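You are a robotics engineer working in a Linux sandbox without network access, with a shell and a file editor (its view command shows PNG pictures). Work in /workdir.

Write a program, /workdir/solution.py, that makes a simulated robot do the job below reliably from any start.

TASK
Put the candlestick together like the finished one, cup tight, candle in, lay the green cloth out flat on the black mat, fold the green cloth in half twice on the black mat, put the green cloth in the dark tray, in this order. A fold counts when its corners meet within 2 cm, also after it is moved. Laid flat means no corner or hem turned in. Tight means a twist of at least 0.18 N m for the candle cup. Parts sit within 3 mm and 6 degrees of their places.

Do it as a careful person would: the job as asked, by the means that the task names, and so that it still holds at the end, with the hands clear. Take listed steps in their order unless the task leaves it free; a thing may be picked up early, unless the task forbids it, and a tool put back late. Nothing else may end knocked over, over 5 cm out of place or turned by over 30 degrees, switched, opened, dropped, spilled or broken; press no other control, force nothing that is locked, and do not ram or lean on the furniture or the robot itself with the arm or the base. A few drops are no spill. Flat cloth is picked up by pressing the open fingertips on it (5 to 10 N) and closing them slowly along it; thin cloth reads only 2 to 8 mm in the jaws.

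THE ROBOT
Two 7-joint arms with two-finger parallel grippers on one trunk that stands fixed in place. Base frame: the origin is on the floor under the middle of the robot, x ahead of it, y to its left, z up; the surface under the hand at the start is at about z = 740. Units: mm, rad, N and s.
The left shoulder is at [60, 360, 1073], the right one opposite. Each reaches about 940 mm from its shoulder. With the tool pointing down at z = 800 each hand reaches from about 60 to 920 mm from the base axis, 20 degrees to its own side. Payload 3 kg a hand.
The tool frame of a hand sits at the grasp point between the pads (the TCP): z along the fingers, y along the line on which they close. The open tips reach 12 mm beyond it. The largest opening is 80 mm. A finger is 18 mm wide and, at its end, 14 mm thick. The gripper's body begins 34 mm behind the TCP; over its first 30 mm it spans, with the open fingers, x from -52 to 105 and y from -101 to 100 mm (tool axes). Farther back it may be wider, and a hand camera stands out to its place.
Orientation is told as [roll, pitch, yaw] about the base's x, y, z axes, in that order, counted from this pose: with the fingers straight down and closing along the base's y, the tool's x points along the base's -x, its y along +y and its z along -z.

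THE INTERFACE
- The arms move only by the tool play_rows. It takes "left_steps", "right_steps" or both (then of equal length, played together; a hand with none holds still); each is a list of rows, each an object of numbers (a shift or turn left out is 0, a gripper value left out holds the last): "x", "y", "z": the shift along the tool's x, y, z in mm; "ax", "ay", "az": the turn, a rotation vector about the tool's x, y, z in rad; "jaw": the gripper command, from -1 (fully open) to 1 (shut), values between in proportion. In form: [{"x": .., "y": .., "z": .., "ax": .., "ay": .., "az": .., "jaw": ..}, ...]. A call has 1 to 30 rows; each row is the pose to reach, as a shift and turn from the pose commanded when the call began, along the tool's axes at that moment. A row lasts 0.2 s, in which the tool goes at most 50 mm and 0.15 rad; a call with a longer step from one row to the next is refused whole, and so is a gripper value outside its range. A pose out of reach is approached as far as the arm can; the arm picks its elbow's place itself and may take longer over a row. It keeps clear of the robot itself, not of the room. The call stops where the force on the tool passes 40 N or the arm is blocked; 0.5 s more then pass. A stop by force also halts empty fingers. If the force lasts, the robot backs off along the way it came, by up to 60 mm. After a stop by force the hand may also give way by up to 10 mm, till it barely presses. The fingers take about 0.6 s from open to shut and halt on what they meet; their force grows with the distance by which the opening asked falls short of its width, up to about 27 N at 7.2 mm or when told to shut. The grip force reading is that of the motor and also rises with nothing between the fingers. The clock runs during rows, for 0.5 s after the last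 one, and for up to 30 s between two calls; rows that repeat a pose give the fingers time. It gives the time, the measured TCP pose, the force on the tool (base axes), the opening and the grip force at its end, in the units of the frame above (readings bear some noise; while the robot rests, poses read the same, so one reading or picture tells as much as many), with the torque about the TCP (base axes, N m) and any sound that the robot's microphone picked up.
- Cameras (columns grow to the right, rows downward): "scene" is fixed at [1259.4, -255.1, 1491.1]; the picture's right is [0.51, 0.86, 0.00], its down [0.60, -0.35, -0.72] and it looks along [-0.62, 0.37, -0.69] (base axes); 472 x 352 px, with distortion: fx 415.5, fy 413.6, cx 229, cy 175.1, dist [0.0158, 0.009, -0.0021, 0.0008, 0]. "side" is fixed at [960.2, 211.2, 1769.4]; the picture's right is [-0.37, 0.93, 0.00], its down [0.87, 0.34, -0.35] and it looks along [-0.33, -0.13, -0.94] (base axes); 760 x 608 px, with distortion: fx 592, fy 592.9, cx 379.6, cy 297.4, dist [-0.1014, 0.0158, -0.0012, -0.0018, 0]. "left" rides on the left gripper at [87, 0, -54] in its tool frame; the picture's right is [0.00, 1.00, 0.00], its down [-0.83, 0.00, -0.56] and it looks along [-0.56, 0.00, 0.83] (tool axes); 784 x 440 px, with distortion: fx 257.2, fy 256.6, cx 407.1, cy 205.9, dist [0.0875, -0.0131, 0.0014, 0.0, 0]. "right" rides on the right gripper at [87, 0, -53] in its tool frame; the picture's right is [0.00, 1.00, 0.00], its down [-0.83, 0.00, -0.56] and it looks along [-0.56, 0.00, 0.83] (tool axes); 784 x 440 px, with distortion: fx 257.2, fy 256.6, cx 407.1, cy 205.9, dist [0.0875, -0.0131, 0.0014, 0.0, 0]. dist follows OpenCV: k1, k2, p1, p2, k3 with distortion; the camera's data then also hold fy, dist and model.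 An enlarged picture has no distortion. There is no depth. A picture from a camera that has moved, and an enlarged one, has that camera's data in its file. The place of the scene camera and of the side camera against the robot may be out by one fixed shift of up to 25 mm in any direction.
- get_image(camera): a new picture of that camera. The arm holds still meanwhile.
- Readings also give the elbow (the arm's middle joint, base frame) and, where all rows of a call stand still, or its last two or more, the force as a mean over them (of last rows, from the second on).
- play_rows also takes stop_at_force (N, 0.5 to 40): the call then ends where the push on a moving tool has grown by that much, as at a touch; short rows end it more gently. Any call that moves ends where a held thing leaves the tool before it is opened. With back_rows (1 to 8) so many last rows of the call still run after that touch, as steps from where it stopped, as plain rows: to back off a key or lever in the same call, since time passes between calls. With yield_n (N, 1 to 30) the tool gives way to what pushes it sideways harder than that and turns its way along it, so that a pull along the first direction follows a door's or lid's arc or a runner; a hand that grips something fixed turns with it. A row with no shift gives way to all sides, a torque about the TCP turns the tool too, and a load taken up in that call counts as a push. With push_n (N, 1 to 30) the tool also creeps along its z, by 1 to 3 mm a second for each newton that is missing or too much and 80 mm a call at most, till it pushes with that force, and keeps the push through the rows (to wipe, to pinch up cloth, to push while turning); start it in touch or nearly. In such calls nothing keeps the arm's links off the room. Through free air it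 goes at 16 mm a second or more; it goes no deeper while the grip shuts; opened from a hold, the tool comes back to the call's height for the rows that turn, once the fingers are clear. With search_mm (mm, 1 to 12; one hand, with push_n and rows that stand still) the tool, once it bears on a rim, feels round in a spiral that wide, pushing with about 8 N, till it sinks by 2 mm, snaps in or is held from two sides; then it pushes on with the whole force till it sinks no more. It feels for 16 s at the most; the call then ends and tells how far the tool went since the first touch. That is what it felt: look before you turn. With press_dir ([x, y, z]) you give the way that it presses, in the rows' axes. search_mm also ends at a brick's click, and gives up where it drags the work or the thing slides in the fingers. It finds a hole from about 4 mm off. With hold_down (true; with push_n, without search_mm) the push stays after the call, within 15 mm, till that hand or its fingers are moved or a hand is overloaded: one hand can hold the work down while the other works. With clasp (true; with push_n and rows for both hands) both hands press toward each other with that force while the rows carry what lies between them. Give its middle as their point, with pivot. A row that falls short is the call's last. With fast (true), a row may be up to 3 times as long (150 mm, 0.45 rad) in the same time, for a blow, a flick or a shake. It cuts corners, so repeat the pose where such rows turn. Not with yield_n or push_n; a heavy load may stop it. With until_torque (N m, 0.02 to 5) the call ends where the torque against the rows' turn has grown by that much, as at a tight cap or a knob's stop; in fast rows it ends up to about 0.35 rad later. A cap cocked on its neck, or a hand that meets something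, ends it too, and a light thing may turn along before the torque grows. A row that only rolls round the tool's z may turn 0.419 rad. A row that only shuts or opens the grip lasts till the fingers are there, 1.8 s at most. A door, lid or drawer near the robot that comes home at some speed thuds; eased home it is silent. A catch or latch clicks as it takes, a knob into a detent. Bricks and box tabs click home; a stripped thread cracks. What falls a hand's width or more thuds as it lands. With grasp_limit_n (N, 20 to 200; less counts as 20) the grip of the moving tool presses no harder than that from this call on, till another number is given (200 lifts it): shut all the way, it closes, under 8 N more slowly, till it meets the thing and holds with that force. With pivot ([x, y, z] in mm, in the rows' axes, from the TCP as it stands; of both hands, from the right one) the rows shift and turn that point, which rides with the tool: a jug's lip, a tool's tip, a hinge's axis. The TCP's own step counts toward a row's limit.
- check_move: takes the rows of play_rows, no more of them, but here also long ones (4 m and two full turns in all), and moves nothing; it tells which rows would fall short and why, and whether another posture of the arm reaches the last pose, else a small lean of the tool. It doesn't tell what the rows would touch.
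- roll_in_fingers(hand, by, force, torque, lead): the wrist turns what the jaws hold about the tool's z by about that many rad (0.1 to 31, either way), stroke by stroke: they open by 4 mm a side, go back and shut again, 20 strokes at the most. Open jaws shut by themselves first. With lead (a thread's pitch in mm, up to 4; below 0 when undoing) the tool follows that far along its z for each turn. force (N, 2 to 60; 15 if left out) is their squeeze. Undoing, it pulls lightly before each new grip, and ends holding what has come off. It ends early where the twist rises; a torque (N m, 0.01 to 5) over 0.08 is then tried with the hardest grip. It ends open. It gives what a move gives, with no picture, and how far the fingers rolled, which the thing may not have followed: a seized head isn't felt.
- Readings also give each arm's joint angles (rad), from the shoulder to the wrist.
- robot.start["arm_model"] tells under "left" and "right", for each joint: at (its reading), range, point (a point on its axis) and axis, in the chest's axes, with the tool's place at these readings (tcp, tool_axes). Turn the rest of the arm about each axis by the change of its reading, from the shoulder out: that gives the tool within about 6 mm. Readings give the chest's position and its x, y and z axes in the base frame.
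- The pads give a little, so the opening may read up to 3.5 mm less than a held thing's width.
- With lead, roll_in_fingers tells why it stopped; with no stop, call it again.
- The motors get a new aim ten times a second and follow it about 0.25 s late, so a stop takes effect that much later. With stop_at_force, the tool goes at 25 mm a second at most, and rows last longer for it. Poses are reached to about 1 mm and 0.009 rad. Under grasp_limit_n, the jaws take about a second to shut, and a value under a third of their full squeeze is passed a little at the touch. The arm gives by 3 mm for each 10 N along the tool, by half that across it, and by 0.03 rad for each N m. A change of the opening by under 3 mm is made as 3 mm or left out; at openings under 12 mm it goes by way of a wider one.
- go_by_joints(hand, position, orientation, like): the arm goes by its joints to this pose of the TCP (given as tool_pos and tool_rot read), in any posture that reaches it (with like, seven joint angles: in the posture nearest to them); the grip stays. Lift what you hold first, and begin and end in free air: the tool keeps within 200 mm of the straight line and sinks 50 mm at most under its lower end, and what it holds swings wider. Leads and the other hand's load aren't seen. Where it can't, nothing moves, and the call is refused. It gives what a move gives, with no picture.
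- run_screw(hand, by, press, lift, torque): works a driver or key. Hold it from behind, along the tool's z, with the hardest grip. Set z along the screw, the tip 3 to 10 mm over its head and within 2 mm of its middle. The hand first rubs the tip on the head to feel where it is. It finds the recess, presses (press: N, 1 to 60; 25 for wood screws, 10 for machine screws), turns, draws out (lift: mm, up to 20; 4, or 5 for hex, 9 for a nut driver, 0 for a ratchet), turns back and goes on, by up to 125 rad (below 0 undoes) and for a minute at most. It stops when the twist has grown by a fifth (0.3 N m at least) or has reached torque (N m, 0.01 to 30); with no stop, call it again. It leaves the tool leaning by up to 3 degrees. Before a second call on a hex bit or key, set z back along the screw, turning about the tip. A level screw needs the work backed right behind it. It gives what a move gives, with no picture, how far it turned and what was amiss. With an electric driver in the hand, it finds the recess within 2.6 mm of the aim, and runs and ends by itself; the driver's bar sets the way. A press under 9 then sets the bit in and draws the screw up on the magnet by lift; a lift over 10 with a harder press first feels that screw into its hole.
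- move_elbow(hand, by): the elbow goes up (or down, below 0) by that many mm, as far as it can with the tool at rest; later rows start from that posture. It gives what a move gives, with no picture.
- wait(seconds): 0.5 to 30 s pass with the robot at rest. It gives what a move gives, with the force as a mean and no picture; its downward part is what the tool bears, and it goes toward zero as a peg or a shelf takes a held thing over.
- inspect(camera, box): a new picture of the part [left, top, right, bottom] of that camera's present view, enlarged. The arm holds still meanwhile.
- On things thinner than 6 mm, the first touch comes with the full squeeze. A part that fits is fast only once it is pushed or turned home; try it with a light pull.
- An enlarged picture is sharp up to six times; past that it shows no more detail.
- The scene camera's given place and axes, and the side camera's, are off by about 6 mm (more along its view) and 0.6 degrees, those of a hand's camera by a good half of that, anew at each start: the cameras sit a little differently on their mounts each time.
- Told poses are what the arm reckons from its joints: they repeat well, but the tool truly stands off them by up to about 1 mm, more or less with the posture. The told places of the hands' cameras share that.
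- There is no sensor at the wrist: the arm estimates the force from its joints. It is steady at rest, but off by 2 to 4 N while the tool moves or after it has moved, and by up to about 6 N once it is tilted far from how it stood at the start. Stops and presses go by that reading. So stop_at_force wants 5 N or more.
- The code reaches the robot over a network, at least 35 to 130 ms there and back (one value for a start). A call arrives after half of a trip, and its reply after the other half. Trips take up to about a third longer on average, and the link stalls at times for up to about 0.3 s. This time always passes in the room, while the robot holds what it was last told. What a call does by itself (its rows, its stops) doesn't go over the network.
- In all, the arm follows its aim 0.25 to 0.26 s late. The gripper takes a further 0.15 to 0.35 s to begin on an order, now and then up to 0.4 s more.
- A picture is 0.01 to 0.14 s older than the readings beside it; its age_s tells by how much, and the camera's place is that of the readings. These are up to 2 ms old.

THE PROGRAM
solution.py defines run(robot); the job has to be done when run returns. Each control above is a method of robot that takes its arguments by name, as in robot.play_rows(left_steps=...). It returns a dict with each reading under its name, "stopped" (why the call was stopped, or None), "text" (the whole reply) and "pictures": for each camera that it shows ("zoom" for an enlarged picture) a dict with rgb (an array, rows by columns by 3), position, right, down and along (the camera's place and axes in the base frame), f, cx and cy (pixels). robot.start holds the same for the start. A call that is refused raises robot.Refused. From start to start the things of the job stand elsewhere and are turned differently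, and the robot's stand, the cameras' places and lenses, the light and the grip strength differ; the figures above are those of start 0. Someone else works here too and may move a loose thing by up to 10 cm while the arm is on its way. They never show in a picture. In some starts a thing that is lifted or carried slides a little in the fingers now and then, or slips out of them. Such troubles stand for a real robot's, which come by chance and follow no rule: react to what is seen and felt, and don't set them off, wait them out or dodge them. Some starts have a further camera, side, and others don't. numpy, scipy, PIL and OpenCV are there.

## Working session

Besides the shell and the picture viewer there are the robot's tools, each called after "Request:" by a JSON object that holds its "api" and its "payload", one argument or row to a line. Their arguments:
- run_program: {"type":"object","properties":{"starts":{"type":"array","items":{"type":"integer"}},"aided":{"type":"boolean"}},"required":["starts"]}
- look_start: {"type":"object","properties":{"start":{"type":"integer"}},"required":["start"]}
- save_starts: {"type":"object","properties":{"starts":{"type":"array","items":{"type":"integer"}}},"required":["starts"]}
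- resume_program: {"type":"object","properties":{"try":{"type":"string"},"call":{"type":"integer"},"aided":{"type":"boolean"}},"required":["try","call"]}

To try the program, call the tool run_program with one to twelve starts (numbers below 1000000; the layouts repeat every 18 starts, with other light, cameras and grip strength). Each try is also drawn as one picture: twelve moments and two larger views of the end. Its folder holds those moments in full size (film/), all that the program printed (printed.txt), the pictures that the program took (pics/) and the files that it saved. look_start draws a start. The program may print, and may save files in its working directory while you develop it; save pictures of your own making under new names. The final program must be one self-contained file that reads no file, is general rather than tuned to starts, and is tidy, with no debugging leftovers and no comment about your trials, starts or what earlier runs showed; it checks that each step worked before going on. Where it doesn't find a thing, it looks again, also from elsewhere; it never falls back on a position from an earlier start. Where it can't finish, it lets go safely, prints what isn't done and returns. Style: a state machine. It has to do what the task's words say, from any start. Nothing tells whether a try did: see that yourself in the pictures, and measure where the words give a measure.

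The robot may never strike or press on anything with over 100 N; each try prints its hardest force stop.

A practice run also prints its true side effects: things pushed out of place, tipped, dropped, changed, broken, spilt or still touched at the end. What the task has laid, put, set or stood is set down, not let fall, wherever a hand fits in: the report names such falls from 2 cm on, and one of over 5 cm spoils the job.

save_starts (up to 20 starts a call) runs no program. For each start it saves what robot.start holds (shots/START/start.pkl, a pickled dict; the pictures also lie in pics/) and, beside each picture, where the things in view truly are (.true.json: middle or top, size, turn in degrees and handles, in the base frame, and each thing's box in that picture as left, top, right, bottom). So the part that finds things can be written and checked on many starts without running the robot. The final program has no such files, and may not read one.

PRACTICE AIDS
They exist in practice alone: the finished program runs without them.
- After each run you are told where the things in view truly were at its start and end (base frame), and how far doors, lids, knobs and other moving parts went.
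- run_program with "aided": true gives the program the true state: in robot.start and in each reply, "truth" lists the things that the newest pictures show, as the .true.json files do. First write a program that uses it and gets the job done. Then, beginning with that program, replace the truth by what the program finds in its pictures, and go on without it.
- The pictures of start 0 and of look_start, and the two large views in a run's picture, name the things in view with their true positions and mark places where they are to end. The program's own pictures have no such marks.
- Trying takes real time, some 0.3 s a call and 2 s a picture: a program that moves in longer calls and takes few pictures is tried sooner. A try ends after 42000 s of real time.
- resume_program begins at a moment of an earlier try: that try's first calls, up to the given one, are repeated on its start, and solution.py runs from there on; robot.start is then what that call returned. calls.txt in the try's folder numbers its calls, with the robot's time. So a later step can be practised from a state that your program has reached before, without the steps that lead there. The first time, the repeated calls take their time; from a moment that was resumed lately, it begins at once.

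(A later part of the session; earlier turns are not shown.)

```bash
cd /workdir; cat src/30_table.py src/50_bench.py
```

```text
# ---------------------------------------------------------------------------------------------------------------
# Seeing the table: colours, the mat, the tray and the cloth
# ---------------------------------------------------------------------------------------------------------------

def green(view):
    hue, saturation, value = view.hsv
    return (hue > 100) & (hue < 178) & (saturation > 0.2) & (saturation * value > 0.03)


def black(view):
    _, saturation, value = view.hsv
    return (saturation * value < 0.06) & (value < 0.36)


def brown(view):
    green_share, blue_share, _ = view.tint
    return closed((green_share < 1.0) & (blue_share > 1.15 * green_share), 2)


def disc(radius):
    size = 2 * int(round(radius)) + 1
    return cv2.getStructuringElement(cv2.MORPH_ELLIPSE, (size, size))


def opened(mask, radius):
    return cv2.morphologyEx(mask.astype(np.uint8), cv2.MORPH_OPEN, disc(radius)) > 0


def closed(mask, radius):
    return cv2.morphologyEx(mask.astype(np.uint8), cv2.MORPH_CLOSE, disc(radius)) > 0


def grown(mask, radius):
    return cv2.dilate(mask.astype(np.uint8), disc(radius)) > 0


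def patches(mask):
    """The connected patches of a mask, largest first."""
    count, labels, stats, _ = cv2.connectedComponentsWithStats(mask.astype(np.uint8))
    return [labels == k for k in sorted(range(1, count), key=lambda k: -stats[k, cv2.CC_STAT_AREA])[:40]]


def seen_as(colour, views, grid, z):
    """The cells of a level plane that have this colour in most of the views that show them."""
    points = at(grid.xy, z)
    shown = np.array([view.sees(points) for view in views])
    votes = np.array([view.sample(points, colour(view)) for view in views])
    return (votes * shown).sum(0) > 0.5 * shown.sum(0)


def cloth_pixels(view):
    """Green, with the white stripes that lie between or beside it."""
    hue, saturation, value = view.hsv
    body = opened(green(view), 1)
    reach = view.focal[0] * 16.0 / (view.position[2] - TABLE_GUESS)
    gap = cv2.distanceTransform((~body).astype(np.uint8), cv2.DIST_L2, 3)
    mat_level = value[black(view) & (gap > reach) & (gap < 3 * reach)]
    bright = value > 1.6 * (np.median(mat_level) if len(mat_level) > 50 else 0.2)
    stripes = bright & ((saturation < 0.17) | ((hue > 55) & (hue < 190))) & (gap < reach)
    return closed(body | stripes, max(1, reach / 8)) & (view.hidden == 0)


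def find_mat(views, table_z):
    """The large black square, roughly; None if no view shows it."""
    grid = Grid((350, -700), (1250, 700), 3.0)
    dark = seen_as(lambda view: black(view) | cloth_pixels(view), views, grid, table_z + MAT_THICKNESS)
    for patch in patches(opened(ndimage.binary_fill_holes(dark), 8)):
        mat = Rectangle.around(grid.xy[patch])
        if 250 < mat.size.min() and mat.size.max() < 520 and patch.sum() * grid.cell ** 2 > 0.8 * mat.size.prod():
            return mat
    return None


def mat_edge_pixels(view, mat, table_z, reach):
    """Pixels on the mat's edges, each with the number of its edge and the height of the rim that shows."""
    found = []
    offsets = np.linspace(-reach - 3, reach + 3, 61)
    corners = mat.corners()
    for edge in range(4):
        start, end = corners[edge], corners[(edge + 1) % 4]
        outward = -left_of(unit(end - start))
        z = table_z + (0.0 if (view.position[:2] - start) @ outward > 0 else MAT_THICKNESS)
        feet = start + np.linspace(0.04, 0.96, 24)[:, None] * (end - start)
        points = at(feet[:, None] + offsets[:, None] * outward, z)
        levels = ndimage.uniform_filter1d(view.sample(points, view.rgb[..., 0]), 3, axis=1)
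        for line, level, shown in zip(points, levels, view.sees(points, 6).all(1)):
            inside, outside = level[:6].mean(), level[-6:].mean()
            bright = level > (inside + outside) / 2
            steps = np.flatnonzero(np.diff(bright))
            if shown and inside < 85 and outside > 1.7 * inside and len(steps) == 1:
                k = steps[0]
                share = ((inside + outside) / 2 - level[k]) / (level[k + 1] - level[k])
                found.append((*view.project(line[k] + share * (line[k + 1] - line[k])), edge, z))
    return np.array(found).reshape(-1, 4)


def fit_mat_and_cameras(views, mat, table_z):
    """The mat's edges must coincide in all views: that tells how each hand's camera sits on its mount."""
    spread = np.array([3.0, 3.0, 3.0, 0.006, 0.006, 0.006])

    def unpack(x):
        return Rectangle(x[:2], x[2:4], x[4] / 200), {hand: x[5 + 6 * k:11 + 6 * k] * spread
                                                      for k, hand in enumerate(HANDS)}

    def misses(x, marks):
        rectangle, errors = unpack(x)
        parts = [0.3 * x[5:]]
        for view, mark in zip(views, marks):
            if len(mark):
                local = rectangle.local(view.correct(errors[view.camera]).on_plane(mark[:, :2], mark[:, 3]))
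                edge = mark[:, 2].astype(int)
                axis, sign = (edge + 1) % 2, np.array([-1, 1, 1, -1])[edge]
                parts.append(sign * local[np.arange(len(edge)), axis] - rectangle.size[axis] / 2)
        return np.concatenate(parts)

    x = np.r_[mat.centre, mat.size, mat.yaw * 200, np.zeros(12)]
    for reach in (16.0, 6.0, 3.0):
        marks = [mat_edge_pixels(view, unpack(x)[0], table_z, reach) for view in views]
        x = least_squares(misses, x, args=(marks,), loss="soft_l1", f_scale=0.4).x
        rest = misses(x, marks)[12:]
    mat, errors = unpack(x)
    for view in views:
        view.correct(errors[view.camera])
    if len(rest) < 100 or np.median(np.abs(rest)) > 1.0:
        raise Setback("the mat's edges do not agree between the pictures")
    return mat, errors


def find_tray(views, table_z):
    """The rim of the dark tray, or None.  Only steep views count, for its floor shines in the others."""
    grid = Grid((450, -700), (1150, 800), 2.5)
    points = at(grid.xy, table_z + TRAY_RIM)
    shown = np.array([view.sees(points) & (np.linalg.norm(grid.xy - view.position[:2], axis=-1) < 480.0)
                      for view in views])
    votes = np.array([view.sample(points, brown(view)) > 0.5 for view in views]) & shown
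    dark = ndimage.binary_fill_holes(votes.sum(0) > 0.7 * shown.sum(0))
    for patch in patches(opened(dark, 10)):
        tray = Rectangle.around(grid.xy[patch])
        if 190 < tray.size.min() and tray.size.max() < 260 and patch.sum() * grid.cell ** 2 > 0.9 * tray.size.prod():
            return tray
    return None


def map_table(views, mat, grid, table_z):
    """Where the table is, and how high things may stand on it: all space is solid that no view looks through."""
    bare = []
    for view in views:
        green_share, blue_share, _ = view.tint
        wood = (np.abs(green_share - 1.0) < 0.09) & (blue_share > 0.86) & (blue_share < 1.3)
        mask = view.paint(wood.astype(np.uint8), at(grid.xy[mat.outside(grid.xy) < 3.0], table_z))
        bare.append(opened(mask | cloth_pixels(view), 2) & (view.hidden == 0))

    def looked_through(points):
        pixels = [np.clip(view.project(points), 0, view.size - 1).round().astype(int) for view in views]
        return sum(view.sees(points) & mask[spots[..., 1], spots[..., 0]]
                   for view, mask, spots in zip(views, bare, pixels))

    free = looked_through(at(grid.xy, table_z))
    wood = patches(opened(free > 1, 2))[0]
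    hull = cv2.convexHull(np.argwhere(wood)[:, ::-1].astype(np.int32))
    columns = np.flatnonzero(wood.any(0))
    fronts = grid.xy[wood.argmax(0)[columns], columns]
    slope, start = siegelslopes(*fronts.T)
    top = (cv2.fillConvexPoly(np.zeros(grid.shape, np.uint8), hull, 1) > 0) & (grid.xy @ [1.0, -slope] >= start)
    solid, heights = opened(top & (free == 0), 1), np.zeros(grid.shape)
    for height in np.arange(10.0, 290.0, 10.0):
        heights[solid] = height
        solid[solid] = looked_through(at(grid.xy[solid], table_z + height)) == 0
    return top, heights


@dataclass
class Tip:
    """A point of the cloth's outline that is worth a pinch."""
    point: np.ndarray
    inward: np.ndarray
    sides: np.ndarray  # the ways in which the outline leaves it
    likeness: float  # how well it looks like one of the cloth's own corners, up to 1


class Shape:
    """The cloth from above."""

    def __init__(self, view, z, around):
        self.grid = Grid(np.asarray(around) - 330, np.asarray(around) + 330, 1.0)
        points = at(self.grid.xy, z)
        found = patches(opened(closed(view.sample(points, cloth_pixels(view)) > 0.5, 2), 1.5))
        if not found or found[0].sum() < 3000:
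            raise Setback("the cloth is not in view")
        self.mask = ndimage.binary_fill_holes(found[0])
        self.shown = view.sees(points)
        self.outline = self.grid.outline(self.mask)
        self.area = float(self.mask.sum())
        self.centre = self.grid.xy[self.mask].mean(0)
        colour = view.sample(points).astype(float) + 1
        paleness = colour[..., 0] / colour[..., 1]
        self.stripes = self.mask & (paleness > (np.percentile(paleness[self.mask], 35) + 1) / 2)

    @property
    def whole(self):
        return bool(self.shown[grown(self.mask, 3)].all())

    def covers(self, points):
        return self.grid.lookup(self.mask, points, False)

    def tips(self, bluntest=2.45):
        ring = ndimage.gaussian_filter1d(self.outline, 1.5, axis=0, mode="wrap")
        back, ahead = np.roll(ring, 22, 0) - ring, np.roll(ring, -22, 0) - ring
        angles = np.arctan2(ahead[:, 0] * back[:, 1] - ahead[:, 1] * back[:, 0], (back * ahead).sum(1)) % (2 * math.pi)
        sharpest = ndimage.minimum_filter1d(angles, 25, mode="wrap")
        tips = []
        for k in np.flatnonzero((angles == sharpest) & (angles < bluntest)):
            around = np.roll(self.outline, 50 - k, 0)[:101]
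            if self.grid.lookup(self.shown, around[50] + 8 * box_corners((-1, 1), (-1, 1), (0,))[:, :2]).all():
                near = around[40:61]
                point = near[np.argmin(near @ (unit(back[k]) + unit(ahead[k])))]
                sides = np.array([unit(around[80:92].mean(0) - around[55:62].mean(0)),
                                  unit(around[9:21].mean(0) - around[39:46].mean(0))])
                tips.append(Tip(point, unit(sides.sum(0)), sides, self.corner_likeness(point, sides)))
        return tips

    def hem_ends(self, tip):
        """How far the outline runs straight on from a tip: a point near the end of each long run."""
        ring = np.roll(self.outline, -np.argmin(np.linalg.norm(self.outline - tip.point, axis=1)), 0) - tip.point
        ends = []
        for turning in (1, -1):
            run = ring[::turning]
            straight = [k for k in range(40, min(len(run) // 2, 330), 4) if norm(run[k]) < CLOTH_SIDE
                        and np.abs(run[:k] @ left_of(unit(run[k]))).max() < 8.0]
            if straight and norm(run[straight[-1]]) > 175.0:
                along = unit(run[straight[-1]])
                for back in (30.0, 70.0):
                    point = tip.point + run[np.argmin(np.abs(run[:straight[-1]] @ along - norm(run[straight[-1]]) + back))]
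                    ends.append(Tip(point, turning * left_of(along), np.array([along, -along]), 0.0))
        return ends

    def weave(self, point):
        """The direction of the threads near a point, up to a quarter turn."""
        slopes = np.gradient(ndimage.gaussian_filter(self.stripes.astype(float), 2.0))
        slope = slopes[0] + 1j * slopes[1]
        weight = np.exp(-((self.grid.xy - point) ** 2).sum(-1) / 35.0 ** 2) * ~grown(~self.mask, 4)
        return float(np.angle((weight * slope ** 4 / (np.abs(slope) ** 2 + 1e-9)).sum()) / 4)

    def corner_likeness(self, point, sides):
        """A true corner is square, and the stripes run along one of its hems at their proper distances."""
        along, across = np.meshgrid(np.arange(4.0, 46.0, 2.0), np.arange(1.0, 66.0, 1.0))
        best = 0.0
        for first, second in (sides, sides[::-1]):
            for slant in np.linspace(-0.2, 0.2, 5):
                spots = point + along[..., None] * first + (across + slant * along)[..., None] * second
                inside = self.covers(spots)
                seen = self.grid.lookup(self.stripes, spots, False)
                for start, scale in itertools.product((0.0, STRIPE_WIDTH), (0.86, 0.93, 1.0, 1.06)):
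                    due = (across / scale + start) % STRIPE_PITCH < STRIPE_WIDTH
                    due &= inside & (across > 1.5 * start)
                    overlap = 2 * (seen & due).sum() / (seen.sum() + due.sum() + 1)
                    best = max(best, overlap * min(1.0, inside.mean() + 0.1))
        return best * math.exp(-(sides[0] @ sides[1] / 0.55) ** 2)


# ---------------------------------------------------------------------------------------------------------------
# Keeping clear of things
# ---------------------------------------------------------------------------------------------------------------

def hand_points(pose, opening, solids=slice(None)):
    return pose.place(np.concatenate(hand_skin(4 * math.ceil(opening / 4))[solids]))


def forearm_points(hand, pose):
    """The underside of the wrist and of the forearm, with the elbow up."""
    wrist = wrist_of(hand, pose)
    span = min(norm(wrist - SHOULDER[hand]), ARM_SPAN)
    line = unit(wrist - SHOULDER[hand])
    along = (UPPER_ARM ** 2 - FOREARM ** 2 + span ** 2) / (2 * span)
    elbow = SHOULDER[hand] + along * line + math.sqrt(max(UPPER_ARM ** 2 - along ** 2, 0)) * unit(UP - line[2] * line)
    spine = np.r_[np.linspace(pose.point - WRIST_BACK * pose.axes[:, 2], wrist, 5), np.linspace(wrist, elbow, 16)]
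    aside = at(left_of(unit(line[:2])), 0.0)
    rib = np.array([88.0 * math.cos(a) * aside - 64.0 * math.sin(a) * UP for a in np.linspace(0, math.pi, 11)])
    return (spine[:, None] + rib).reshape(-1, 3)


def gap_between_hands(poses, opening):
    left, right = (hand_points(poses[hand], opening)[::2] for hand in HANDS)
    return min(float(KDTree(left).query(right, distance_upper_bound=60.0)[0].min()), 60.0)


class Bench:
    """What is known of the table, and how the hands get about above it."""

    CRUISE = 320.0  # over the table: above all that stands within reach

    def __init__(self, robot):
        self.arms = Arms(robot)
        self.table_z = TABLE_GUESS
        self.mat = self.tray = None
        self.grid = Grid((400, -750), (1150, 850), 5.0)
        self.top = np.ones(self.grid.shape, bool)  # where the table is
        self.padded = []  # the heights of the things that are not to be moved, with ever wider margins
        self.standing = {}  # the job's things, each as upright cylinders: (place, radius, height)

    @property
    def mat_z(self):
        return self.table_z + MAT_THICKNESS

    def spot(self, place):
        """The point of the table top, or of the mat, at a place."""
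        return at(place, self.mat_z if self.mat.outside(place) < 0 else self.table_z)

    def room(self, points, ignore=()):
        """The least distance from these points to the things on the table, up to 30 mm."""
        height = points[:, 2] - self.table_z
        least = 30.0
        for margin, heights in self.padded:
            if np.any(height < self.grid.lookup(heights, points, -99.0)):
                least = margin - 5.0
                break
        for name, cylinders in self.standing.items():
            for place, radius, top in () if name in ignore else cylinders:
                aside, above = np.linalg.norm(points[:, :2] - place, axis=1) - radius, height - top
                distance = np.hypot(np.maximum(aside, 0), np.maximum(above, 0)) + np.minimum(np.maximum(aside, above), 0)
                least = min(least, float(distance.min()))
        return least

    def note_heights(self, heights):
        self.padded = [(margin, np.where(tall > 0, tall + margin, -99.0)) for margin in (0.0, 5.0, 10.0, 20.0, 30.0)
                       for tall in [cv2.dilate(heights, disc(margin / self.grid.cell))]]

    def room_for(self, hand, pose, opening, ignore=()):
        return self.room(np.r_[hand_points(pose, opening), forearm_points(hand, pose)], ignore)

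    def free_places(self, radius, wish, enough, ignore=()):
        """Places on the bare table for a round thing, best first: with enough room round it, and near a wish."""
        bare = self.top & (self.padded[0][1] < 0) & (self.mat.outside(self.grid.xy) > 0)
        room = (ndimage.distance_transform_edt(bare) - 0.5) * self.grid.cell
        for name, cylinders in self.standing.items():
            for place, wide, _ in () if name in ignore else cylinders:
                room = np.minimum(room, np.linalg.norm(self.grid.xy - place, axis=-1) - wide)
        places, room = self.grid.xy[room > radius + 4.0], room[room > radius + 4.0] - radius
        return places[np.argsort(0.05 * np.linalg.norm(places - wish, axis=1) - np.minimum(room, enough))]

    def resting(self, pose, opening, z, hover=0.0):
        """The pose raised or lowered till the fingertips hover over a plane, the rest of the hand clear of it."""
        tips = hand_points(pose, opening, slice(2))[:, 2].min() - z - hover
        body = hand_points(pose, opening, slice(2, None))[:, 2].min() - z - 6.0
        return pose.moved(-UP * min(tips, body))

    def aloft(self, hand, point, yaw):
        pose = within_reach(hand, at(point, self.table_z + self.CRUISE), yaw, most=1.0)
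        if pose is None:
            raise Setback("a place is out of reach")
        return pose

    def rise(self, *hands):
        """Straight up to cruising height."""
        low = [hand for hand in hands if self.arms.aim[hand].point[2] < self.table_z + self.CRUISE - 15.0]
        paths = {}
        for hand in low:
            here = self.arms.aim[hand]
            top = here.at_height(self.table_z + self.CRUISE)
            paths[hand] = [drawn_in(hand, here.blend(top, 0.4)), drawn_in(hand, top, 10.0)]
        if paths:
            self.arms.follow(paths, step=44.0)

    def parking(self, hand, yaw=None):
        side = 310.0 if hand == "left" else -390.0
        middle = 90.0 if self.mat is None else self.mat.centre[1]
        return Pose((530.0, middle + side, self.table_z + self.CRUISE), self.arms.aim[hand].yaw if yaw is None else yaw)

    def park(self, *hands):
        self.rise(*hands)
        away = [hand for hand in hands if norm(self.arms.aim[hand].point - self.parking(hand).point) > 20.0]
        paths = {}
        for hand in away:
            spot = self.parking(hand)
            low, high = heading(hand, spot.point) + np.array(YAW_RANGE[hand])
            paths[hand] = [self.parking(hand, np.clip(spot.yaw, low, high))]
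        if paths:
            self.arms.follow(paths, step=44.0)

    def cruise(self, hand, pose, **options):
        """Up, and across to a pose at cruising height; wide turns are made on the spot, where they go faster."""
        self.rise(hand)
        here = self.arms.aim[hand]
        turn = pose.yaw - here.yaw
        on_the_way = max(norm(pose.point - here.point) / 44.0 * Arms.TURN_PER_ROW - norm(pose.lean - here.lean), 0.3)
        first = here.turned(turn - math.copysign(on_the_way, turn))
        path = [first, pose] if abs(turn) > on_the_way + 0.5 and yaw_allowed(hand, first) else [pose]
        if self.arms.move(hand, *path, step=44.0, **options):
            raise Setback("the " + hand + " hand was stopped on its way")

    def overhead(self, hand, point, height=400.0):
        """The pose from which the hand's camera looks straight down on a point."""
        for lean in np.arange(0.4, 0.75, 0.05):
            pose = Pose(np.zeros(3), math.pi if hand == "right" else -math.pi, (lean, 0.0))
            pose = pose.to(at(point, self.table_z + height) - pose.place([87.0, 0.0, -54.0]))
            if reach_left(hand, pose) > 8.0:
                return pose
        return self.overhead(hand, point - 20.0 * way(heading(hand, point)), height)

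    def looks_from(self, hand, poses):
        self.park(*(other for other in HANDS if other != hand))
        views = []
        for pose in poses:
            self.cruise(hand, pose, width=80.0)
            views.append(self.arms.look(hand))
        return views

    def look_beside_mat(self, shift=0.0):
        """Views from all round of the table on the right of the mat."""
        middle = self.mat.centre + shift
        poses = [self.aloft("right", middle + offset, yaw) for offset, yaw in
                 (((-10, -150), -1.2), ((-130, -130), 0.0), ((-130, -360), 0.0), ((-90, -650), 1.4))]
        return self.looks_from("right", poses + [self.overhead("right", middle + [30, -310], 385.0)])

    def find_mat(self):
        views = [self.arms.look(hand) for hand in HANDS]
        for hand, yaw in itertools.product(HANDS, (0.0, -0.9, 0.9)):
            self.mat = find_mat(views, self.table_z)
            if self.mat:
                return views
            views += self.looks_from(hand, [self.parking(hand, yaw)])
        raise Setback("the black mat is not to be seen")

    def touch_mat(self, views):
        """Feel the table's height, on a part of the mat that is in plain view."""
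        arms, grid = self.arms, self.grid
        bare = seen_as(lambda view: black(view) & ~cloth_pixels(view), views, grid, self.mat_z)
        room = grid.cell * ndimage.distance_transform_edt(bare & (self.mat.outside(grid.xy) < 0))
        merit = np.minimum(room, 40.0) - 0.02 * np.linalg.norm(grid.xy - self.mat.place([-140.0, -40.0]), axis=-1)
        spot = grid.xy[np.unravel_index(np.argmax(merit), grid.shape)]
        touching = Pose(at(spot, self.mat_z + TIP), -1.1)
        self.cruise("right", self.aloft("right", spot, touching.yaw), width=0.0)
        arms.move("right", touching.moved(UP * 25.0))
        stopped = arms.move("right", touching.moved(-UP * 20.0), step=3.0, stop_at_force=8.0)
        felt = arms.pose("right").point[2] - TIP - MAT_THICKNESS
        self.rise("right")
        if not stopped:
            raise Setback("the table was not felt")
        self.table_z = felt

    def survey(self):
        """Find the mat, the tray and all that stands about, and how the cameras sit.  Gives the parts' stances."""
        self.rise(*HANDS)
        views = self.find_mat()
        middle = self.mat.centre
        views += self.looks_from("left", [self.overhead("left", middle + [-15, 40]),
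                                          self.aloft("left", middle + [-150, 300], 0.0)])
        self.park("left")
        self.touch_mat(views)
        beside = self.look_beside_mat()
        views += beside + self.looks_from("right", [self.overhead("right", middle + [-15, -20]),
                                                    self.aloft("right", middle + [-20, -170], 1.57)])
        self.mat, self.arms.camera_error = fit_mat_and_cameras(views, self.mat, self.table_z)
        self.tray = find_tray(views, self.table_z)
        if self.tray is None:
            raise Setback("the dark tray is not to be seen")
        self.top, heights = map_table(views, self.mat, self.grid, self.table_z)
        parts = find_parts(beside, PARTS, self.table_z)
        for part, stance in parts.items():
            heights[np.linalg.norm(self.grid.xy - stance.place, axis=-1) < part.radius + 16.0] = 0.0
        outside = self.tray.outside(self.grid.xy)
        heights[outside < 15.0] = 0.0
        heights[(outside < 2.5) & (outside > -7.5)] = TRAY_RIM
        self.note_heights(np.where(heights > 180.0, 280.0, heights))
        return parts
```

```bash
cd /workdir; cat src/70_cloth.py; cat dev/lib.py dev/dbg.py dev/cloth2.py
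```

```text
# ---------------------------------------------------------------------------------------------------------------
# The cloth
# ---------------------------------------------------------------------------------------------------------------

@dataclass
class Grip:
    """Where a hand pinches: one fingertip on the cloth, the other just outside its edge."""
    pose: Pose
    inward: np.ndarray
    opening: float
    cost: float


class ClothWork:
    """Spreads, folds and puts away the cloth, judging each step by a picture from above."""

    OPENING = 44.0
    OUTSIDE = 5.0  # from the outer fingertip to the cloth's edge
    INSET = 14.0  # from the middle of the fingers to the hem beside them
    PRESS = 7.0
    FOLD_OPENING = 56.0
    SECOND_OPENING = 64.0
    SECOND_SHIFT = 0.0
    PIN = True

    def __init__(self, bench):
        self.bench, self.arms = bench, bench.arms
        self.let_go = []  # (place, corner likeness) of what the hands held last
        self.missed = []  # grips that closed on nothing
        self.areas = []
        self.turn_over = False  # whether the cloth has to be turned over before it is laid out again

    def look(self, z=None):
        bench = self.bench
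        bench.park("left")
        middle = bench.mat.centre
        bench.cruise("right", bench.overhead("right", middle - [15.0, 0.0]), width=80.0)
        z = bench.mat_z + 3.0 if z is None else z
        shape = Shape(self.arms.zoom("right", at(Rectangle(middle, bench.mat.size + 70.0, 0.0).corners(), z)), z, middle)
        if not shape.whole:
            bench.cruise("right", bench.overhead("right", (middle + shape.centre) / 2 - [25.0, 0.0], 470.0))
            shape = Shape(self.arms.look("right"), z, shape.centre)
        return shape

    # Pinching ----------------------------------------------------------------------------------------------------

    def grips_at(self, hand, middle, inward, opening):
        """The ways in which a hand can close along a direction at a place."""
        bench, grips = self.bench, []
        tips = middle + np.outer([-1, 1], inward) * (opening / 2 + 7.0)
        if not bench.grid.lookup(bench.top, tips, False).all():
            return grips
        for yaw in wrap(angle_of(inward) - math.pi / 2) + math.pi * np.arange(-2, 3):
            outward = way(yaw) * math.copysign(1.0, way(yaw) @ way(heading(hand, middle)))
            for tilt in np.arange(0.0, 0.55, 0.05):
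                pose = Pose(at(middle, bench.mat_z + TIP), yaw, tilt * outward)
                if yaw_allowed(hand, pose) and reach_left(hand, pose) > 5.0:
                    pose = bench.resting(pose, opening, bench.mat_z)
                    if bench.room_for(hand, pose, opening) >= 5.0:
                        again = sum(norm(old.pose.point - pose.point) < 35.0 and old.inward @ inward > 0.9
                                    for old in self.missed)
                        grips.append(Grip(pose, inward, opening, tilt + 0.5 * again))
                    break
        return grips

    def grips_on(self, hand, shape, tip):
        """Pinches at a tip.  They close along the threads, for a fold across them can leave a kink."""
        start = tip.point + self.INSET * math.sqrt(2) * tip.inward
        opening = self.OPENING + min(16.0, 8.0 * sum(norm(old.pose.point[:2] - start) < 40.0 for old in self.missed))
        grips = []
        for angle in shape.weave(start) + math.pi / 2 * np.arange(4):
            inward = way(angle)
            if inward @ tip.inward > 0.4:
                edge = next((d for d in range(1, 36) if not shape.covers(start - d * inward)), 36)
                middle = start + (opening / 2 - edge - self.OUTSIDE) * inward
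                if shape.covers(middle + (opening / 2 + 5.0) * inward):
                    grips += self.grips_at(hand, middle, inward, opening)
        return grips

    def approach(self, grips):
        """The way to the grips: one hand after the other at cruising height, then down together."""
        above = {hand: self.bench.aloft(hand, grip.pose.point, grip.pose.yaw) for hand, grip in grips.items()}
        down = {hand: [grip.pose.moved(UP * 80.0), grip.pose.moved(UP * 14.0)] for hand, grip in grips.items()}
        return above, down

    def can_reach(self, grips, then=()):
        above, down = self.approach(grips)
        arms, bench = self.arms, self.bench
        if len(grips) == 2:
            turned = bench.parking("left", above["left"].yaw)
            paths = {"left": [arms.aim["left"], turned, above["left"]], "right": [above["right"]] * 3}
        elif "left" in grips:
            paths = {"left": [arms.aim["left"], above["left"]], "right": [bench.parking("right")] * 2}
            down["right"] = [bench.parking("right")] * 2
        else:
            paths = {"right": [above["right"]]}
        return arms.can_follow({hand: path + down[hand] + [poses[hand] for poses in then]
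                                for hand, path in paths.items()})

    def pinch(self, grips, pin=False):
        """Press the open fingertips on the cloth, close them slowly along it and lift a little.

        With pin, the inner fingertip stays where it is, so that it does not shift one layer on another."""
        arms, bench = self.arms, self.bench
        above, down = self.approach(grips)
        if "right" not in grips:
            bench.park("right")
        for hand in sorted(grips, reverse=True):
            bench.cruise(hand, above[hand], width=grips[hand].opening)
        if arms.follow(down) or arms.fell_short:
            raise Setback("the way down to the cloth was blocked")
        arms.follow({hand: [grip.pose.moved(UP * 4.0)] for hand, grip in grips.items()}, step=10.0)
        shares = [0.0] * 4 + ([0.1, 0.2, 0.3, 0.4, 0.5, 0.6, 0.7, 1.0, 1.0, 1.0] if pin else [0.25, 0.5, 1.0])
        arms.play({hand: [arms.aim[hand].moved(at(pin * share * grip.opening / 2 * grip.inward, 0.0)) for share in shares]
                   for hand, grip in grips.items()},
                  {hand: [(1 - share) * grip.opening for share in shares] for hand, grip in grips.items()},
                  push_n=self.PRESS, grasp_limit_n=200.0)
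        arms.jaws(0.0, *grips)
        arms.follow({hand: [arms.aim[hand].moved(UP * 25.0)] for hand in grips}, step=13.0)
        empty = [grip for hand, grip in grips.items() if not self.holds(hand)]
        if empty:
            self.missed += empty
            self.release(grips)
            raise Setback("the fingers closed on nothing")
        self.missed = []

    def holds(self, hand):
        return 0.4 < self.arms.width(hand) < 25.0

    def release(self, hands, z=None, hover=4.0, widest=56.0, stroke=(0.0, 0.0, 8.0)):
        """Set down what the hands hold, open them as far as there is room, stroke away and lift them off."""
        arms, bench = self.arms, self.bench
        z = bench.mat_z if z is None else z
        low = {hand: bench.resting(arms.aim[hand], widest, z, hover) for hand in hands}
        opening = next((width for width in np.arange(widest, 16.0, -8.0)
                        if all(bench.room_for(hand, pose, width) >= 5.0 for hand, pose in low.items())), 16.0)
        arms.follow({hand: [pose] for hand, pose in low.items()}, step=12.0)
        arms.jaws(opening, *hands)
        arms.follow({hand: [pose.moved(stroke), pose.moved(stroke + UP * 12.0), pose.moved(stroke + UP * 50.0)]
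                     for hand, pose in low.items()}, step=15.0)
        bench.rise(*hands)

    def carry(self, paths, step=30.0):
        stopped = self.arms.follow(paths, step=step)
        if not all(self.holds(hand) for hand in paths):
            raise Setback("the cloth slipped out of the fingers")
        if stopped:
            stopped = self.arms.follow({hand: path[-1:] for hand, path in paths.items()}, step=step)
        if stopped or not all(self.holds(hand) for hand in paths):
            raise Setback("the hands were stopped while they carried the cloth")

    def reaching(self, hand, point, yaw):
        """The pose nearest to upright at a point, or as near to the point as the arm gets."""
        point = np.array(point, float)
        while (pose := within_reach(hand, point, yaw, most=0.95)) is None:
            point[0] -= 4.0
        return pose

    # Spreading ---------------------------------------------------------------------------------------------------

    def trail(self, hand):
        """Let the cloth hang from one hand, then draw it across the mat so that its lowest corner trails."""
        bench, here = self.bench, self.arms.aim[hand]
        ends = {"left": [(-175, -150), (65, 135)], "right": [(-165, 175), (25, -125)]}[hand]
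        start, end = bench.mat.centre + np.array(ends, float)
        low, high = np.array(YAW_RANGE[hand]) + sorted((heading(hand, start), heading(hand, end)), reverse=True)
        yaw = float(np.clip(here.yaw, low, high))
        way_points = [at(here.point, bench.mat_z + 220.0), at(start, bench.mat_z + 400.0)]
        self.carry({hand: [self.reaching(hand, point, yaw) for point in way_points]}, 44.0)
        way_points = [at(start + 0.25 * (end - start), bench.mat_z + 340.0), at(end, bench.mat_z + 40.0)]
        self.carry({hand: [self.reaching(hand, point, yaw) for point in way_points]})
        self.release([hand], hover=10.0)
        return end

    def shake_out(self, shape, tips):
        """With one hand, from a true corner if one shows, else from the tip that hung lowest."""
        origin = self.let_go[0][0] if self.let_go else shape.centre
        reach = max(norm(tip.point - origin) for tip in tips)
        choices = [(grip.cost - 1.5 * max(tip.likeness - 0.4, 0) - norm(tip.point - origin) / reach
                    + (0.3 if hand == "right" else 0.0) + 0.02 * abs(grip.pose.yaw - self.arms.aim[hand].yaw),
                    hand, grip, tip) for tip in tips for hand in HANDS for grip in self.grips_on(hand, shape, tip)]
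        depth = ndimage.distance_transform_edt(shape.mask & (self.bench.mat.outside(shape.grid.xy) < 0))
        middle = shape.grid.xy[np.unravel_index(np.argmax(depth), depth.shape)]
        choices += [(0.2 + grip.cost, hand, grip, Tip(middle, way(0.0), np.eye(2), 0.0)) for hand in HANDS for turn in (0, 1)
                    for grip in self.grips_at(hand, middle, way(shape.weave(middle) + turn * math.pi / 2), 64.0)]
        for _, hand, grip, tip in sorted(choices, key=lambda choice: choice[0])[:10]:
            if self.can_reach({hand: grip}):
                self.pinch({hand: grip})
                self.let_go = [(self.trail(hand), tip.likeness)]
                return
        raise Setback("no part of the cloth can be pinched")

    def line(self, x, height, span, yaws):
        """Both hands side by side over the mat."""
        middle = self.bench.mat.centre[1] - 12.0 + max(0.0, span - 290.0) / 4
        poses = {hand: self.reaching(hand, (x, middle + side * span / 2, self.bench.mat_z + height), yaws[hand])
                 for hand, side in zip(HANDS, (1, -1))}
        x = min(pose.point[0] for pose in poses.values())
        return {hand: self.reaching(hand, (x, *pose.point[1:]), pose.yaw) for hand, pose in poses.items()}

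    def carry_both(self, lines, step=30.0):
        self.carry({hand: [poses[hand] for poses in lines] for hand in HANDS}, step)

    def hanging(self, grips):
        """The yaws and the span with which both hands first hold up the cloth."""
        across = (grips["left"].pose.point - grips["right"].pose.point)[:2]
        turn = wrap(math.pi / 2 - angle_of(across))
        return {hand: grip.pose.yaw + turn for hand, grip in grips.items()}, norm(across) - 8.0

    def pair_up(self, shape, pairs):
        """Grips for both hands on the best pair of tips that they can take together; the pairs come with a cost."""
        options = functools.cache(lambda hand, k: self.grips_on(hand, shape, tips[k]))
        tips = [tip for _, left, right in pairs for tip in (left, right)]
        number = {id(tip): k for k, tip in enumerate(tips)}
        choices = []
        for cost, left, right in sorted(pairs, key=lambda pair: pair[0])[:14]:
            across = unit(left.point - right.point)
            for both in itertools.product(options("left", number[id(left)]), options("right", number[id(right)])):
                askew = sum(0.15 * abs(grip.inward @ across) - 0.05 * side * grip.pose.axes[:2, 0] @ across
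                            for grip, side in zip(both, (1, -1)))
                choices.append((cost + askew + both[0].cost + both[1].cost, dict(zip(HANDS, both)), (left, right)))
        asked = 0
        for _, grips, chosen in sorted(choices, key=lambda choice: choice[0]):
            yaws, span = self.hanging(grips)
            lines = [self.line(self.bench.mat.centre[0] + x, 330.0, span, yaws) for x in (-150.0, 60.0)]
            opening = max(grip.opening for grip in grips.values())
            if (all(yaw_allowed(hand, pose) for poses in lines for hand, pose in poses.items())
                    and gap_between_hands({hand: grip.pose for hand, grip in grips.items()}, opening) > 18.0
                    and gap_between_hands(lines[0], 0.0) > 18.0):
                if self.can_reach(grips, lines[:1]):
                    return grips, chosen
                asked += 1
                if asked > 10:
                    break
        return None, None

    def stretch(self, x, span, most, yaws):
        """Move the hands apart till the cloth between them is taut.  Tells the span that leaves it just slack."""
        arms = self.arms
        for _ in range(4):
            poses = self.line(x, 330.0, most, yaws)
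            stopped = arms.follow({hand: [poses[hand]] for hand in HANDS}, step=5.0, stop_at_force=5.0)
            if not all(self.holds(hand) for hand in HANDS):
                raise Setback("the cloth slipped out of the fingers")
            span = arms.pose("left").point[1] - arms.pose("right").point[1]
            if not stopped:
                return span
            if arms.force("right")[1] - arms.force("left")[1] > 3.0:
                break
        return span - 6.0

    @property
    def before_table(self):
        return self.bench.mat.corners()[:, 0].min() - 80.0

    def spread(self, grips, tips):
        """Hold the cloth up with both hands, stretch it and lay it down.

        Two corners of one hem are laid down toward the robot, which leaves the cloth flat.  Anything else is drawn
        in over the table's edge, which strokes out the corners that hang free and leaves them within reach."""
        arms, bench = self.arms, self.bench
        middle, out = bench.mat.centre[0], self.before_table
        self.pinch(grips)
        yaws, span = self.hanging(grips)
        lifted = {hand: self.reaching(hand, at(grip.pose.point, bench.mat_z + 170.0), grip.pose.yaw)
                  for hand, grip in grips.items()}
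        self.carry_both([lifted, self.line(middle - 100.0, 330.0, span, yaws)], 40.0)
        span = self.stretch(middle - 100.0, span, CLOTH_SIDE + 50.0, yaws)
< truncated lines 269-274 >
... 60), (0, 22))
            self.carry_both([self.line(end + x, height, span, yaws) for x, height in stops], 44.0)
            self.release(HANDS, stroke=(-12.0, 0.0, 8.0))
        else:
            self.carry_both([self.line(out, 330.0, span, yaws)], 30.0)
            stops = ((out, 120), (out + 90, 80), (middle + 100, 45))
            self.carry_both([self.line(x, height, span, yaws) for x, height in stops], 35.0)
            self.release(HANDS, hover=8.0)
        self.let_go = [(arms.aim[hand].point[:2], tip.likeness) for hand, tip in zip(HANDS, tips)]

    def lies_flat(self, shape):
        """A full square with all four corners out, inside the mat."""
        square = Rectangle.around(shape.outline)
        tips = [tip.point for tip in shape.tips()]
        return (np.all(np.abs(square.size - CLOTH_SIDE) < 16.0) and shape.area > 0.955 * CLOTH_SIDE ** 2
                and all(min(norm(tip - corner) for tip in tips) < 16.0 for corner in square.corners())
                and self.bench.mat.outside(shape.outline).max() < 2.0)

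    def pairs(self, shape, tips):
        """Pairs of places to hold the cloth up by, with their costs: the best are the two ends of one hem."""
        def worth(tip):
            return max([tip.likeness] + [0.75 * was for place, was in self.let_go if norm(place - tip.point) < 50.0])

        def along_side(tip, other):
            return float((tip.sides @ unit(other.point - tip.point)).max() > 0.95) * min(1.0, worth(tip) + 0.3)

        couples = [(-worth(one) - worth(other), one, other) for one, other in itertools.combinations(tips, 2)]
        couples += [(-1.2 * tip.likeness, tip, end) for tip in tips if tip.likeness > 0.6 for end in shape.hem_ends(tip)]
        pairs = []
        for cost, one, other in couples:
            length = norm(one.point - other.point)
            cost += max(0.0, CLOTH_SIDE - length) / 250.0 + 0.8 * (length > CLOTH_SIDE + 35.0)
            cost -= 0.25 * (along_side(one, other) + along_side(other, one))
            for left, right in ((one, other), (other, one)):
                across = unit(left.point - right.point)
                if length > 150.0 and across[1] > -0.25:
                    pairs.append((cost + 0.15 * (1 - across[1]), left, right))
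        return pairs

    def open_further(self, shape):
        """One step toward a flat cloth."""
        tips = shape.tips()
        share = shape.area / CLOTH_SIDE ** 2
        self.areas.append(share)
        stalled = len(self.areas) > 3 and max(self.areas[-3:]) < min(0.75, max(self.areas[:-3]) + 0.03)
        if share > 0.27 and not stalled:
            grips, chosen = self.pair_up(shape, self.pairs(shape, tips))
            if grips:
                return self.spread(grips, chosen)
        self.areas, self.turn_over = [], False
        self.shake_out(shape, tips)

    def put_down(self):
        """After a setback: whatever a hand still holds is laid on the mat."""
        holding = [hand for hand in HANDS if self.holds(hand)]
        high = [hand for hand in holding if self.arms.aim[hand].point[2] > self.bench.mat_z + 70.0]
        if len(holding) == 1 and high:
            self.bench.park(*(hand for hand in HANDS if hand not in holding))
            self.let_go = [(self.trail(holding[0]), 0.0)]
        elif holding:
            self.release(holding, hover=15.0)

    # Folding -----------------------------------------------------------------------------------------------------

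    def double(self, grips, yaws, places):
        """Lift the cloth by its middle line, so that its halves hang together, and draw it in over the table's edge."""
        bench, out = self.bench, self.before_table
        self.pinch(grips)
        end = bench.mat.centre[0] - 25.0
        self.carry({hand: [self.reaching(hand, at(grip.pose.point, bench.mat_z + 185.0), grip.pose.yaw)]
                    for hand, grip in grips.items()}, 25.0)
        for stops, step in ((((out, 185),), 30.0), (((out, 75), (out + 90, 55), (end - 30, 30), (end, 24)), 20.0)):
            self.carry({hand: [self.reaching(hand, (x, places[hand], bench.mat_z + height), yaws[hand])
                               for x, height in stops] for hand in grips}, step)
        self.release(grips, hover=2.0 + 8.0 / len(grips), widest=32.0, stroke=(50.0, 0.0, 0.0))

    def fold_first(self, shape):
        """Both hands take the middles of the side hems."""
        tips = shape.tips()
        near_right, far_right, far_left, near_left = (min((tip.point for tip in tips), key=lambda point: norm(point - corner))
                                                      for corner in Rectangle.around(shape.outline).corners())
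        middles = {"left": (near_left + far_left) / 2, "right": (near_right + far_right) / 2}
        across = unit(middles["left"] - middles["right"])
        options = []
        for hand, side in zip(HANDS, (1, -1)):
            edge = next(d for d in range(-25, 100) if shape.covers(middles[hand] - side * d * across))
            middle = middles[hand] - side * (edge + 16.0) * across
            options.append(sorted(self.grips_at(hand, middle, left_of(across), self.FOLD_OPENING),
                                  key=lambda grip: abs(grip.pose.yaw + side * math.pi / 2)))
        for both in itertools.product(*options):
            grips = dict(zip(HANDS, both))
            if self.can_reach(grips):
                yaws, span = self.hanging(grips)
                middle = self.bench.mat.centre[1] - 5.0
                return self.double(grips, yaws, {"left": middle + span / 2 + 4.0, "right": middle - span / 2 - 4.0})
        raise Setback("the side hems cannot be pinched")

    def left_grip(self, middle, inward, opening, yaw):
        grips = self.grips_at("left", middle, inward, opening)
        for grip in sorted(grips, key=lambda grip: grip.cost + abs(grip.pose.yaw - yaw)):
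            if self.can_reach({"left": grip}):
                return grip
        raise Setback("the folded cloth cannot be pinched")

    def fold_second(self, shape):
        """The left hand takes the middle of the strip."""
        strip = Rectangle.around(shape.outline)
        grip = self.left_grip(strip.place([self.SECOND_SHIFT, 0.0]), strip.axes[1], self.SECOND_OPENING, 0.0)
        self.double({"left": grip}, {"left": grip.pose.yaw - strip.yaw - math.pi / 2}, {"left": self.bench.mat.centre[1] + 40.0})

    def stow(self, shape):
        """The left hand takes the packet by its last fold and draws it into the tray, over the near rim."""
        bench, tray = self.bench, self.bench.tray
        packet = Rectangle.around(shape.outline)
        inward, opening = -packet.axes[0], self.OPENING + 4.0
        edge = next(d for d in range(400) if not shape.covers(packet.centre - d * inward))
        grip = self.left_grip(packet.centre + (opening / 2 - edge - self.OUTSIDE) * inward, inward, opening, -math.pi / 2)
        self.pinch({"left": grip}, pin=self.PIN)
        yaw = grip.pose.yaw + tray.yaw - packet.yaw
        rim = -tray.size[0] / 2
        self.carry({"left": [self.reaching("left", at(grip.pose.point[:2] + 30.0 * inward, bench.mat_z + 185.0), grip.pose.yaw)]}, 25.0)
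        for stops, step in ((((-35, 185),), 30.0), (((-35, 145), (40, 135), (85, 105), (120, 65), (158, 34)), 15.0)):
            self.carry({"left": [self.reaching("left", at(tray.place([rim + x, 0.0]), bench.table_z + height), yaw)
                                 for x, height in stops]}, step)
        self.release(["left"], z=bench.table_z + 5.0, hover=10.0, widest=20.0, stroke=at(26.0 * tray.axes[0], 0.0))

    def pat(self, points, z):
        """Press down what stands up at these places."""
        arms, bench = self.arms, self.bench
        bench.cruise("left", bench.aloft("left", points[0], -math.pi / 2), width=0.0)
        for point in points:
            pose = self.reaching("left", at(point, z + TIP), -math.pi / 2)
            arms.move("left", pose.moved(UP * 50.0), pose.moved(UP * 30.0))
            arms.move("left", pose, step=5.0, stop_at_force=6.0)
            arms.move("left", pose.moved(UP * 50.0))
import time as _time, sys as _sys, traceback as _tb
STARTS=[[546.9, 179.5, 1081.0], [503.3, 237.9, 984.0], [531.1, 264.3, 994.3], [599.8, 357.1, 1027.2], [628.7, 208.8, 1005.8], [649.5, 241.4, 1083.2], [544.0, 266.3, 1034.1], [646.2, 227.4, 1089.8], [591.4, 168.0, 984.3], [476.9, 203.0, 1015.7], [470.5, 206.8, 1028.1], [578.8, 224.2, 1091.5], [488.5, 215.4, 990.8], [652.1, 199.1, 1008.7], [555.9, 170.2, 1036.3], [479.8, 198.8, 1085.2], [625.7, 274.0, 1054.8], [611.1, 245.1, 990.0]]
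def which(robot): return int(np.argmin(np.linalg.norm(np.array(STARTS)-robot.start['left_tool_pos'],axis=1)))
np.set_printoptions(suppress=True,precision=1,linewidth=200)
_T0=_time.time()
def log(*a):
    with open('log.txt','a') as f: print(*a,file=f)
class Spy:
    def __init__(s,robot):
        s.r=robot; s.start=robot.start; s.Refused=robot.Refused; s.n=0; s.truth={}; s.clock=0; s.note(robot.start)
    def note(s,r):
        if r.get('truth'): s.truth={t['name']:t for t in r['truth']}
    def __getattr__(s,name):
        f=getattr(s.r,name)
        def g(**k):
            s.n+=1; r=f(**k); s.note(r); s.clock=r.get('clock',s.clock)
            opts={a:b for a,b in k.items() if not a.endswith('_steps')}
            line=f'  #{s.n} {name} {opts} t={s.clock} rt={_time.time()-_T0:.0f}'
            for h in HANDS:
                if h+'_steps' in k and h+'_tool_pos' in r: line+=f" |{h[0]} n{len(k[h+'_steps'])} {r[h+'_tool_pos']} {r[h+'_tool_rot']} F{r[h+'_ft_force']} T{r[h+'_torque']} w{r[h+'_width']} g{r[h+'_gripper_force']}"
            extra=[l for l in r['text'].split('\n') if l and not l.startswith(('clock','left_','right_','chest','left joints','right joints'))]
            if name not in('get_image','inspect') and extra: line+=' >> '+' / '.join(extra)[:400]
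            log(line); return r
        return g
def resumed(robot):
    spy=Spy(robot)
    if not all(h in robot.start.get('pictures',{}) for h in HANDS):
        pics={h:spy.get_image(camera=h)['pictures'][h] for h in HANDS}
        spy.start=dict(robot.start,pictures=pics)
    return spy
_shots=[0]
def top_picture(spy,view,shape,label,z):
    t=spy.truth.get('green cloth',{}); L=CLOTH_SIDE
    log(label,'area',round(shape.area/L/L,2),'truth',t.get('own_corners'),t.get('lies_open'))
    im=np.ascontiguousarray(view.sample(at(shape.grid.xy,z)))
    px=lambda p:tuple(int(q) for q in (np.asarray(p)[:2]-shape.grid.low)[::-1])
    tips=shape.tips()
    for p in tips: cv2.circle(im,px(p.point),7,(255,0,0))
    for p in t.get('own_corners',[]): cv2.drawMarker(im,px(p),(255,0,255),cv2.MARKER_TILTED_CROSS,7)
    im=np.ascontiguousarray(im[::-1,::-1][110:-110,110:-110])
    for p in tips:
        if p.likeness>0.4: u,v=px(p.point); cv2.putText(im,f'{p.likeness*10:.0f}',(549-u+6,549-v+6),0,0.6,(255,255,0),2)
    cv2.putText(im,f"{label} {shape.area/L/L:.2f} {t.get('lies_open')} #{spy.n}",(3,20),0,0.7,(255,255,0),2)
    _shots[0]+=1; cv2.imwrite(f'top_{_shots[0]:02d}.png',im[:,:,::-1])
def watch_cloth(spy):
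    init=Shape.__init__
    def keep(self,view,z,around): self.view=view; self.z=z; init(self,view,z,around)
    Shape.__init__=keep
    def wrapm(name,after):
        f=getattr(ClothWork,name)
        def g(self,*a,**k):
            log('>',name,*[x for x in a if isinstance(x,(str,float))]); r=f(self,*a,**k); after(self,a,r); return r
        setattr(ClothWork,name,g)
    wrapm('look',lambda s,a,r: top_picture(spy,r.view,r,getattr(s,'label',''),r.z))
    wrapm('pinch',lambda s,a,r: log('pinched',{h:(s.arms.width(h),g.pose.point[:2],g.inward,round(g.pose.yaw,1)) for h,g in a[0].items()}))
    wrapm('stretch',lambda s,a,r: log('span',round(a[1]),'->',round(r)))
    for n in ('spread','trail','fold_first','fold_second','stow'): wrapm(n,lambda s,a,r,n=n: setattr(s,'label',n if n!='spread' else 'toward' if s.turn_over else 'away'))
def quick_survey(b):
    a=b.arms
    views=[a.view(a.reading['pictures'][h],h) for h in HANDS]
    b.mat=find_mat(views,b.table_z); c=b.mat.centre
    b.park('left','right')
    for p in [b.overhead('left',c+[-15,20]),Pose(at(c+[-60,230],1060),-1.57)]:
        b.cruise('left',p); views.append(a.look('left'))
    b.park('left')
    for p in [Pose(at(c+[-130,-130],1060),0),Pose(at(c+[-20,-170],1060),1.57),b.overhead('right',c+[-15,-20])]:
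        b.cruise('right',p); views.append(a.look('right'))
    b.mat,a.camera_error=fit_mat_and_cameras(views,b.mat,b.table_z)
    log('mat',b.mat,{h:np.r_[e[:3],e[3:]*1000] for h,e in a.camera_error.items()})
    b.tray=Rectangle(c+[-5,310],np.array([225.,225]),0)
    o=b.tray.outside(b.grid.xy); b.note_heights(np.where((o<0)&(o>-8),25.0,0.0)); b.top=b.grid.xy[...,0]>560
def clear_foot(b,spy,foot):
    a=b.arms; S=np.array([612.,b.mat.centre[1]-435]); y=0.3
    b.cruise('right',Pose(at(foot,1060),y),width=30); a.move('right',Pose(at(foot,866),y)); a.jaws(0,'right')
    a.move('right',Pose(at(foot,1000),y),Pose(at(S,1000),y),Pose(at(S,872),y),step=30); a.move('right',Pose(at(S,866),y),step=3); a.jaws(40,'right'); b.rise('right')
    b.standing['foot']=[(S,46,26),(S,4,141)]
def side_shot(spy,b,name,pts):
    a=b.arms; b.park('right'); p=np.mean(pts,0)
    b.cruise('left',Pose(at(p+[-215,0],1060),-math.pi,(0.45,0)),width=80); a.move('left',Pose(at(p+[-125,0],810),-math.pi,(0.45,0)))
    v=a.zoom('left',np.r_[at(pts,740),at(pts,790)]); cv2.imwrite(f'side_{name}.png',v.rgb[:,:,::-1]); b.rise('left')
def run(robot):
    k=which(robot); spy=Spy(robot); b=Bench(spy); watch_cloth(spy); w=ClothWork(b)
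    w.FOLD_OPENING=[48.,62.,76.][k%3]; w.SECOND_OPENING=[56.,76.][k%2]; w.SECOND_SHIFT=[0.,0.,25.,25.][k%4]; w.PIN=k<6
    log('V',w.FOLD_OPENING,w.SECOND_OPENING,w.SECOND_SHIFT,w.PIN)
    try:
        quick_survey(b); b.cruise('right',Pose((700,b.mat.centre[1]-260,1060),0.3)); b.arms.look('right')
        clear_foot(b,spy,np.array(spy.truth['candlestick foot']['centre'][:2]))
        stage=0; n=0
        while stage<4 and n<12 and _time.time()-_T0<3000:
            n+=1
            try:
                s=w.look()
                if stage==0:
                    if w.lies_flat(s) or (n>5 and s.area>0.93*CLOTH_SIDE**2): stage=1; n=min(n,6)
                    else: w.open_further(s); continue
                [0,w.fold_first,w.fold_second,w.stow][stage](s); stage+=1
            except Setback as e:
                log('SETBACK',e); w.label='setback'; w.put_down()
        if stage==4:
            for name in ('tray','pat'):
                b.cruise('left',b.overhead('left',b.tray.centre),width=80); v=b.arms.zoom('left',at(b.tray.corners(),745)); s=Shape(v,750,b.tray.centre); top_picture(spy,v,s,name,750)
                r=Rectangle.around(s.outline)
                if name=='tray': w.pat([r.place(r.size*[-.5,.5]+[16,-14]),r.place(r.size*[.5,0]-[16,0])],745)
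        else: w.look()
    except Exception:
        log(_tb.format_exc()); print(_tb.format_exc()[-200:])
```

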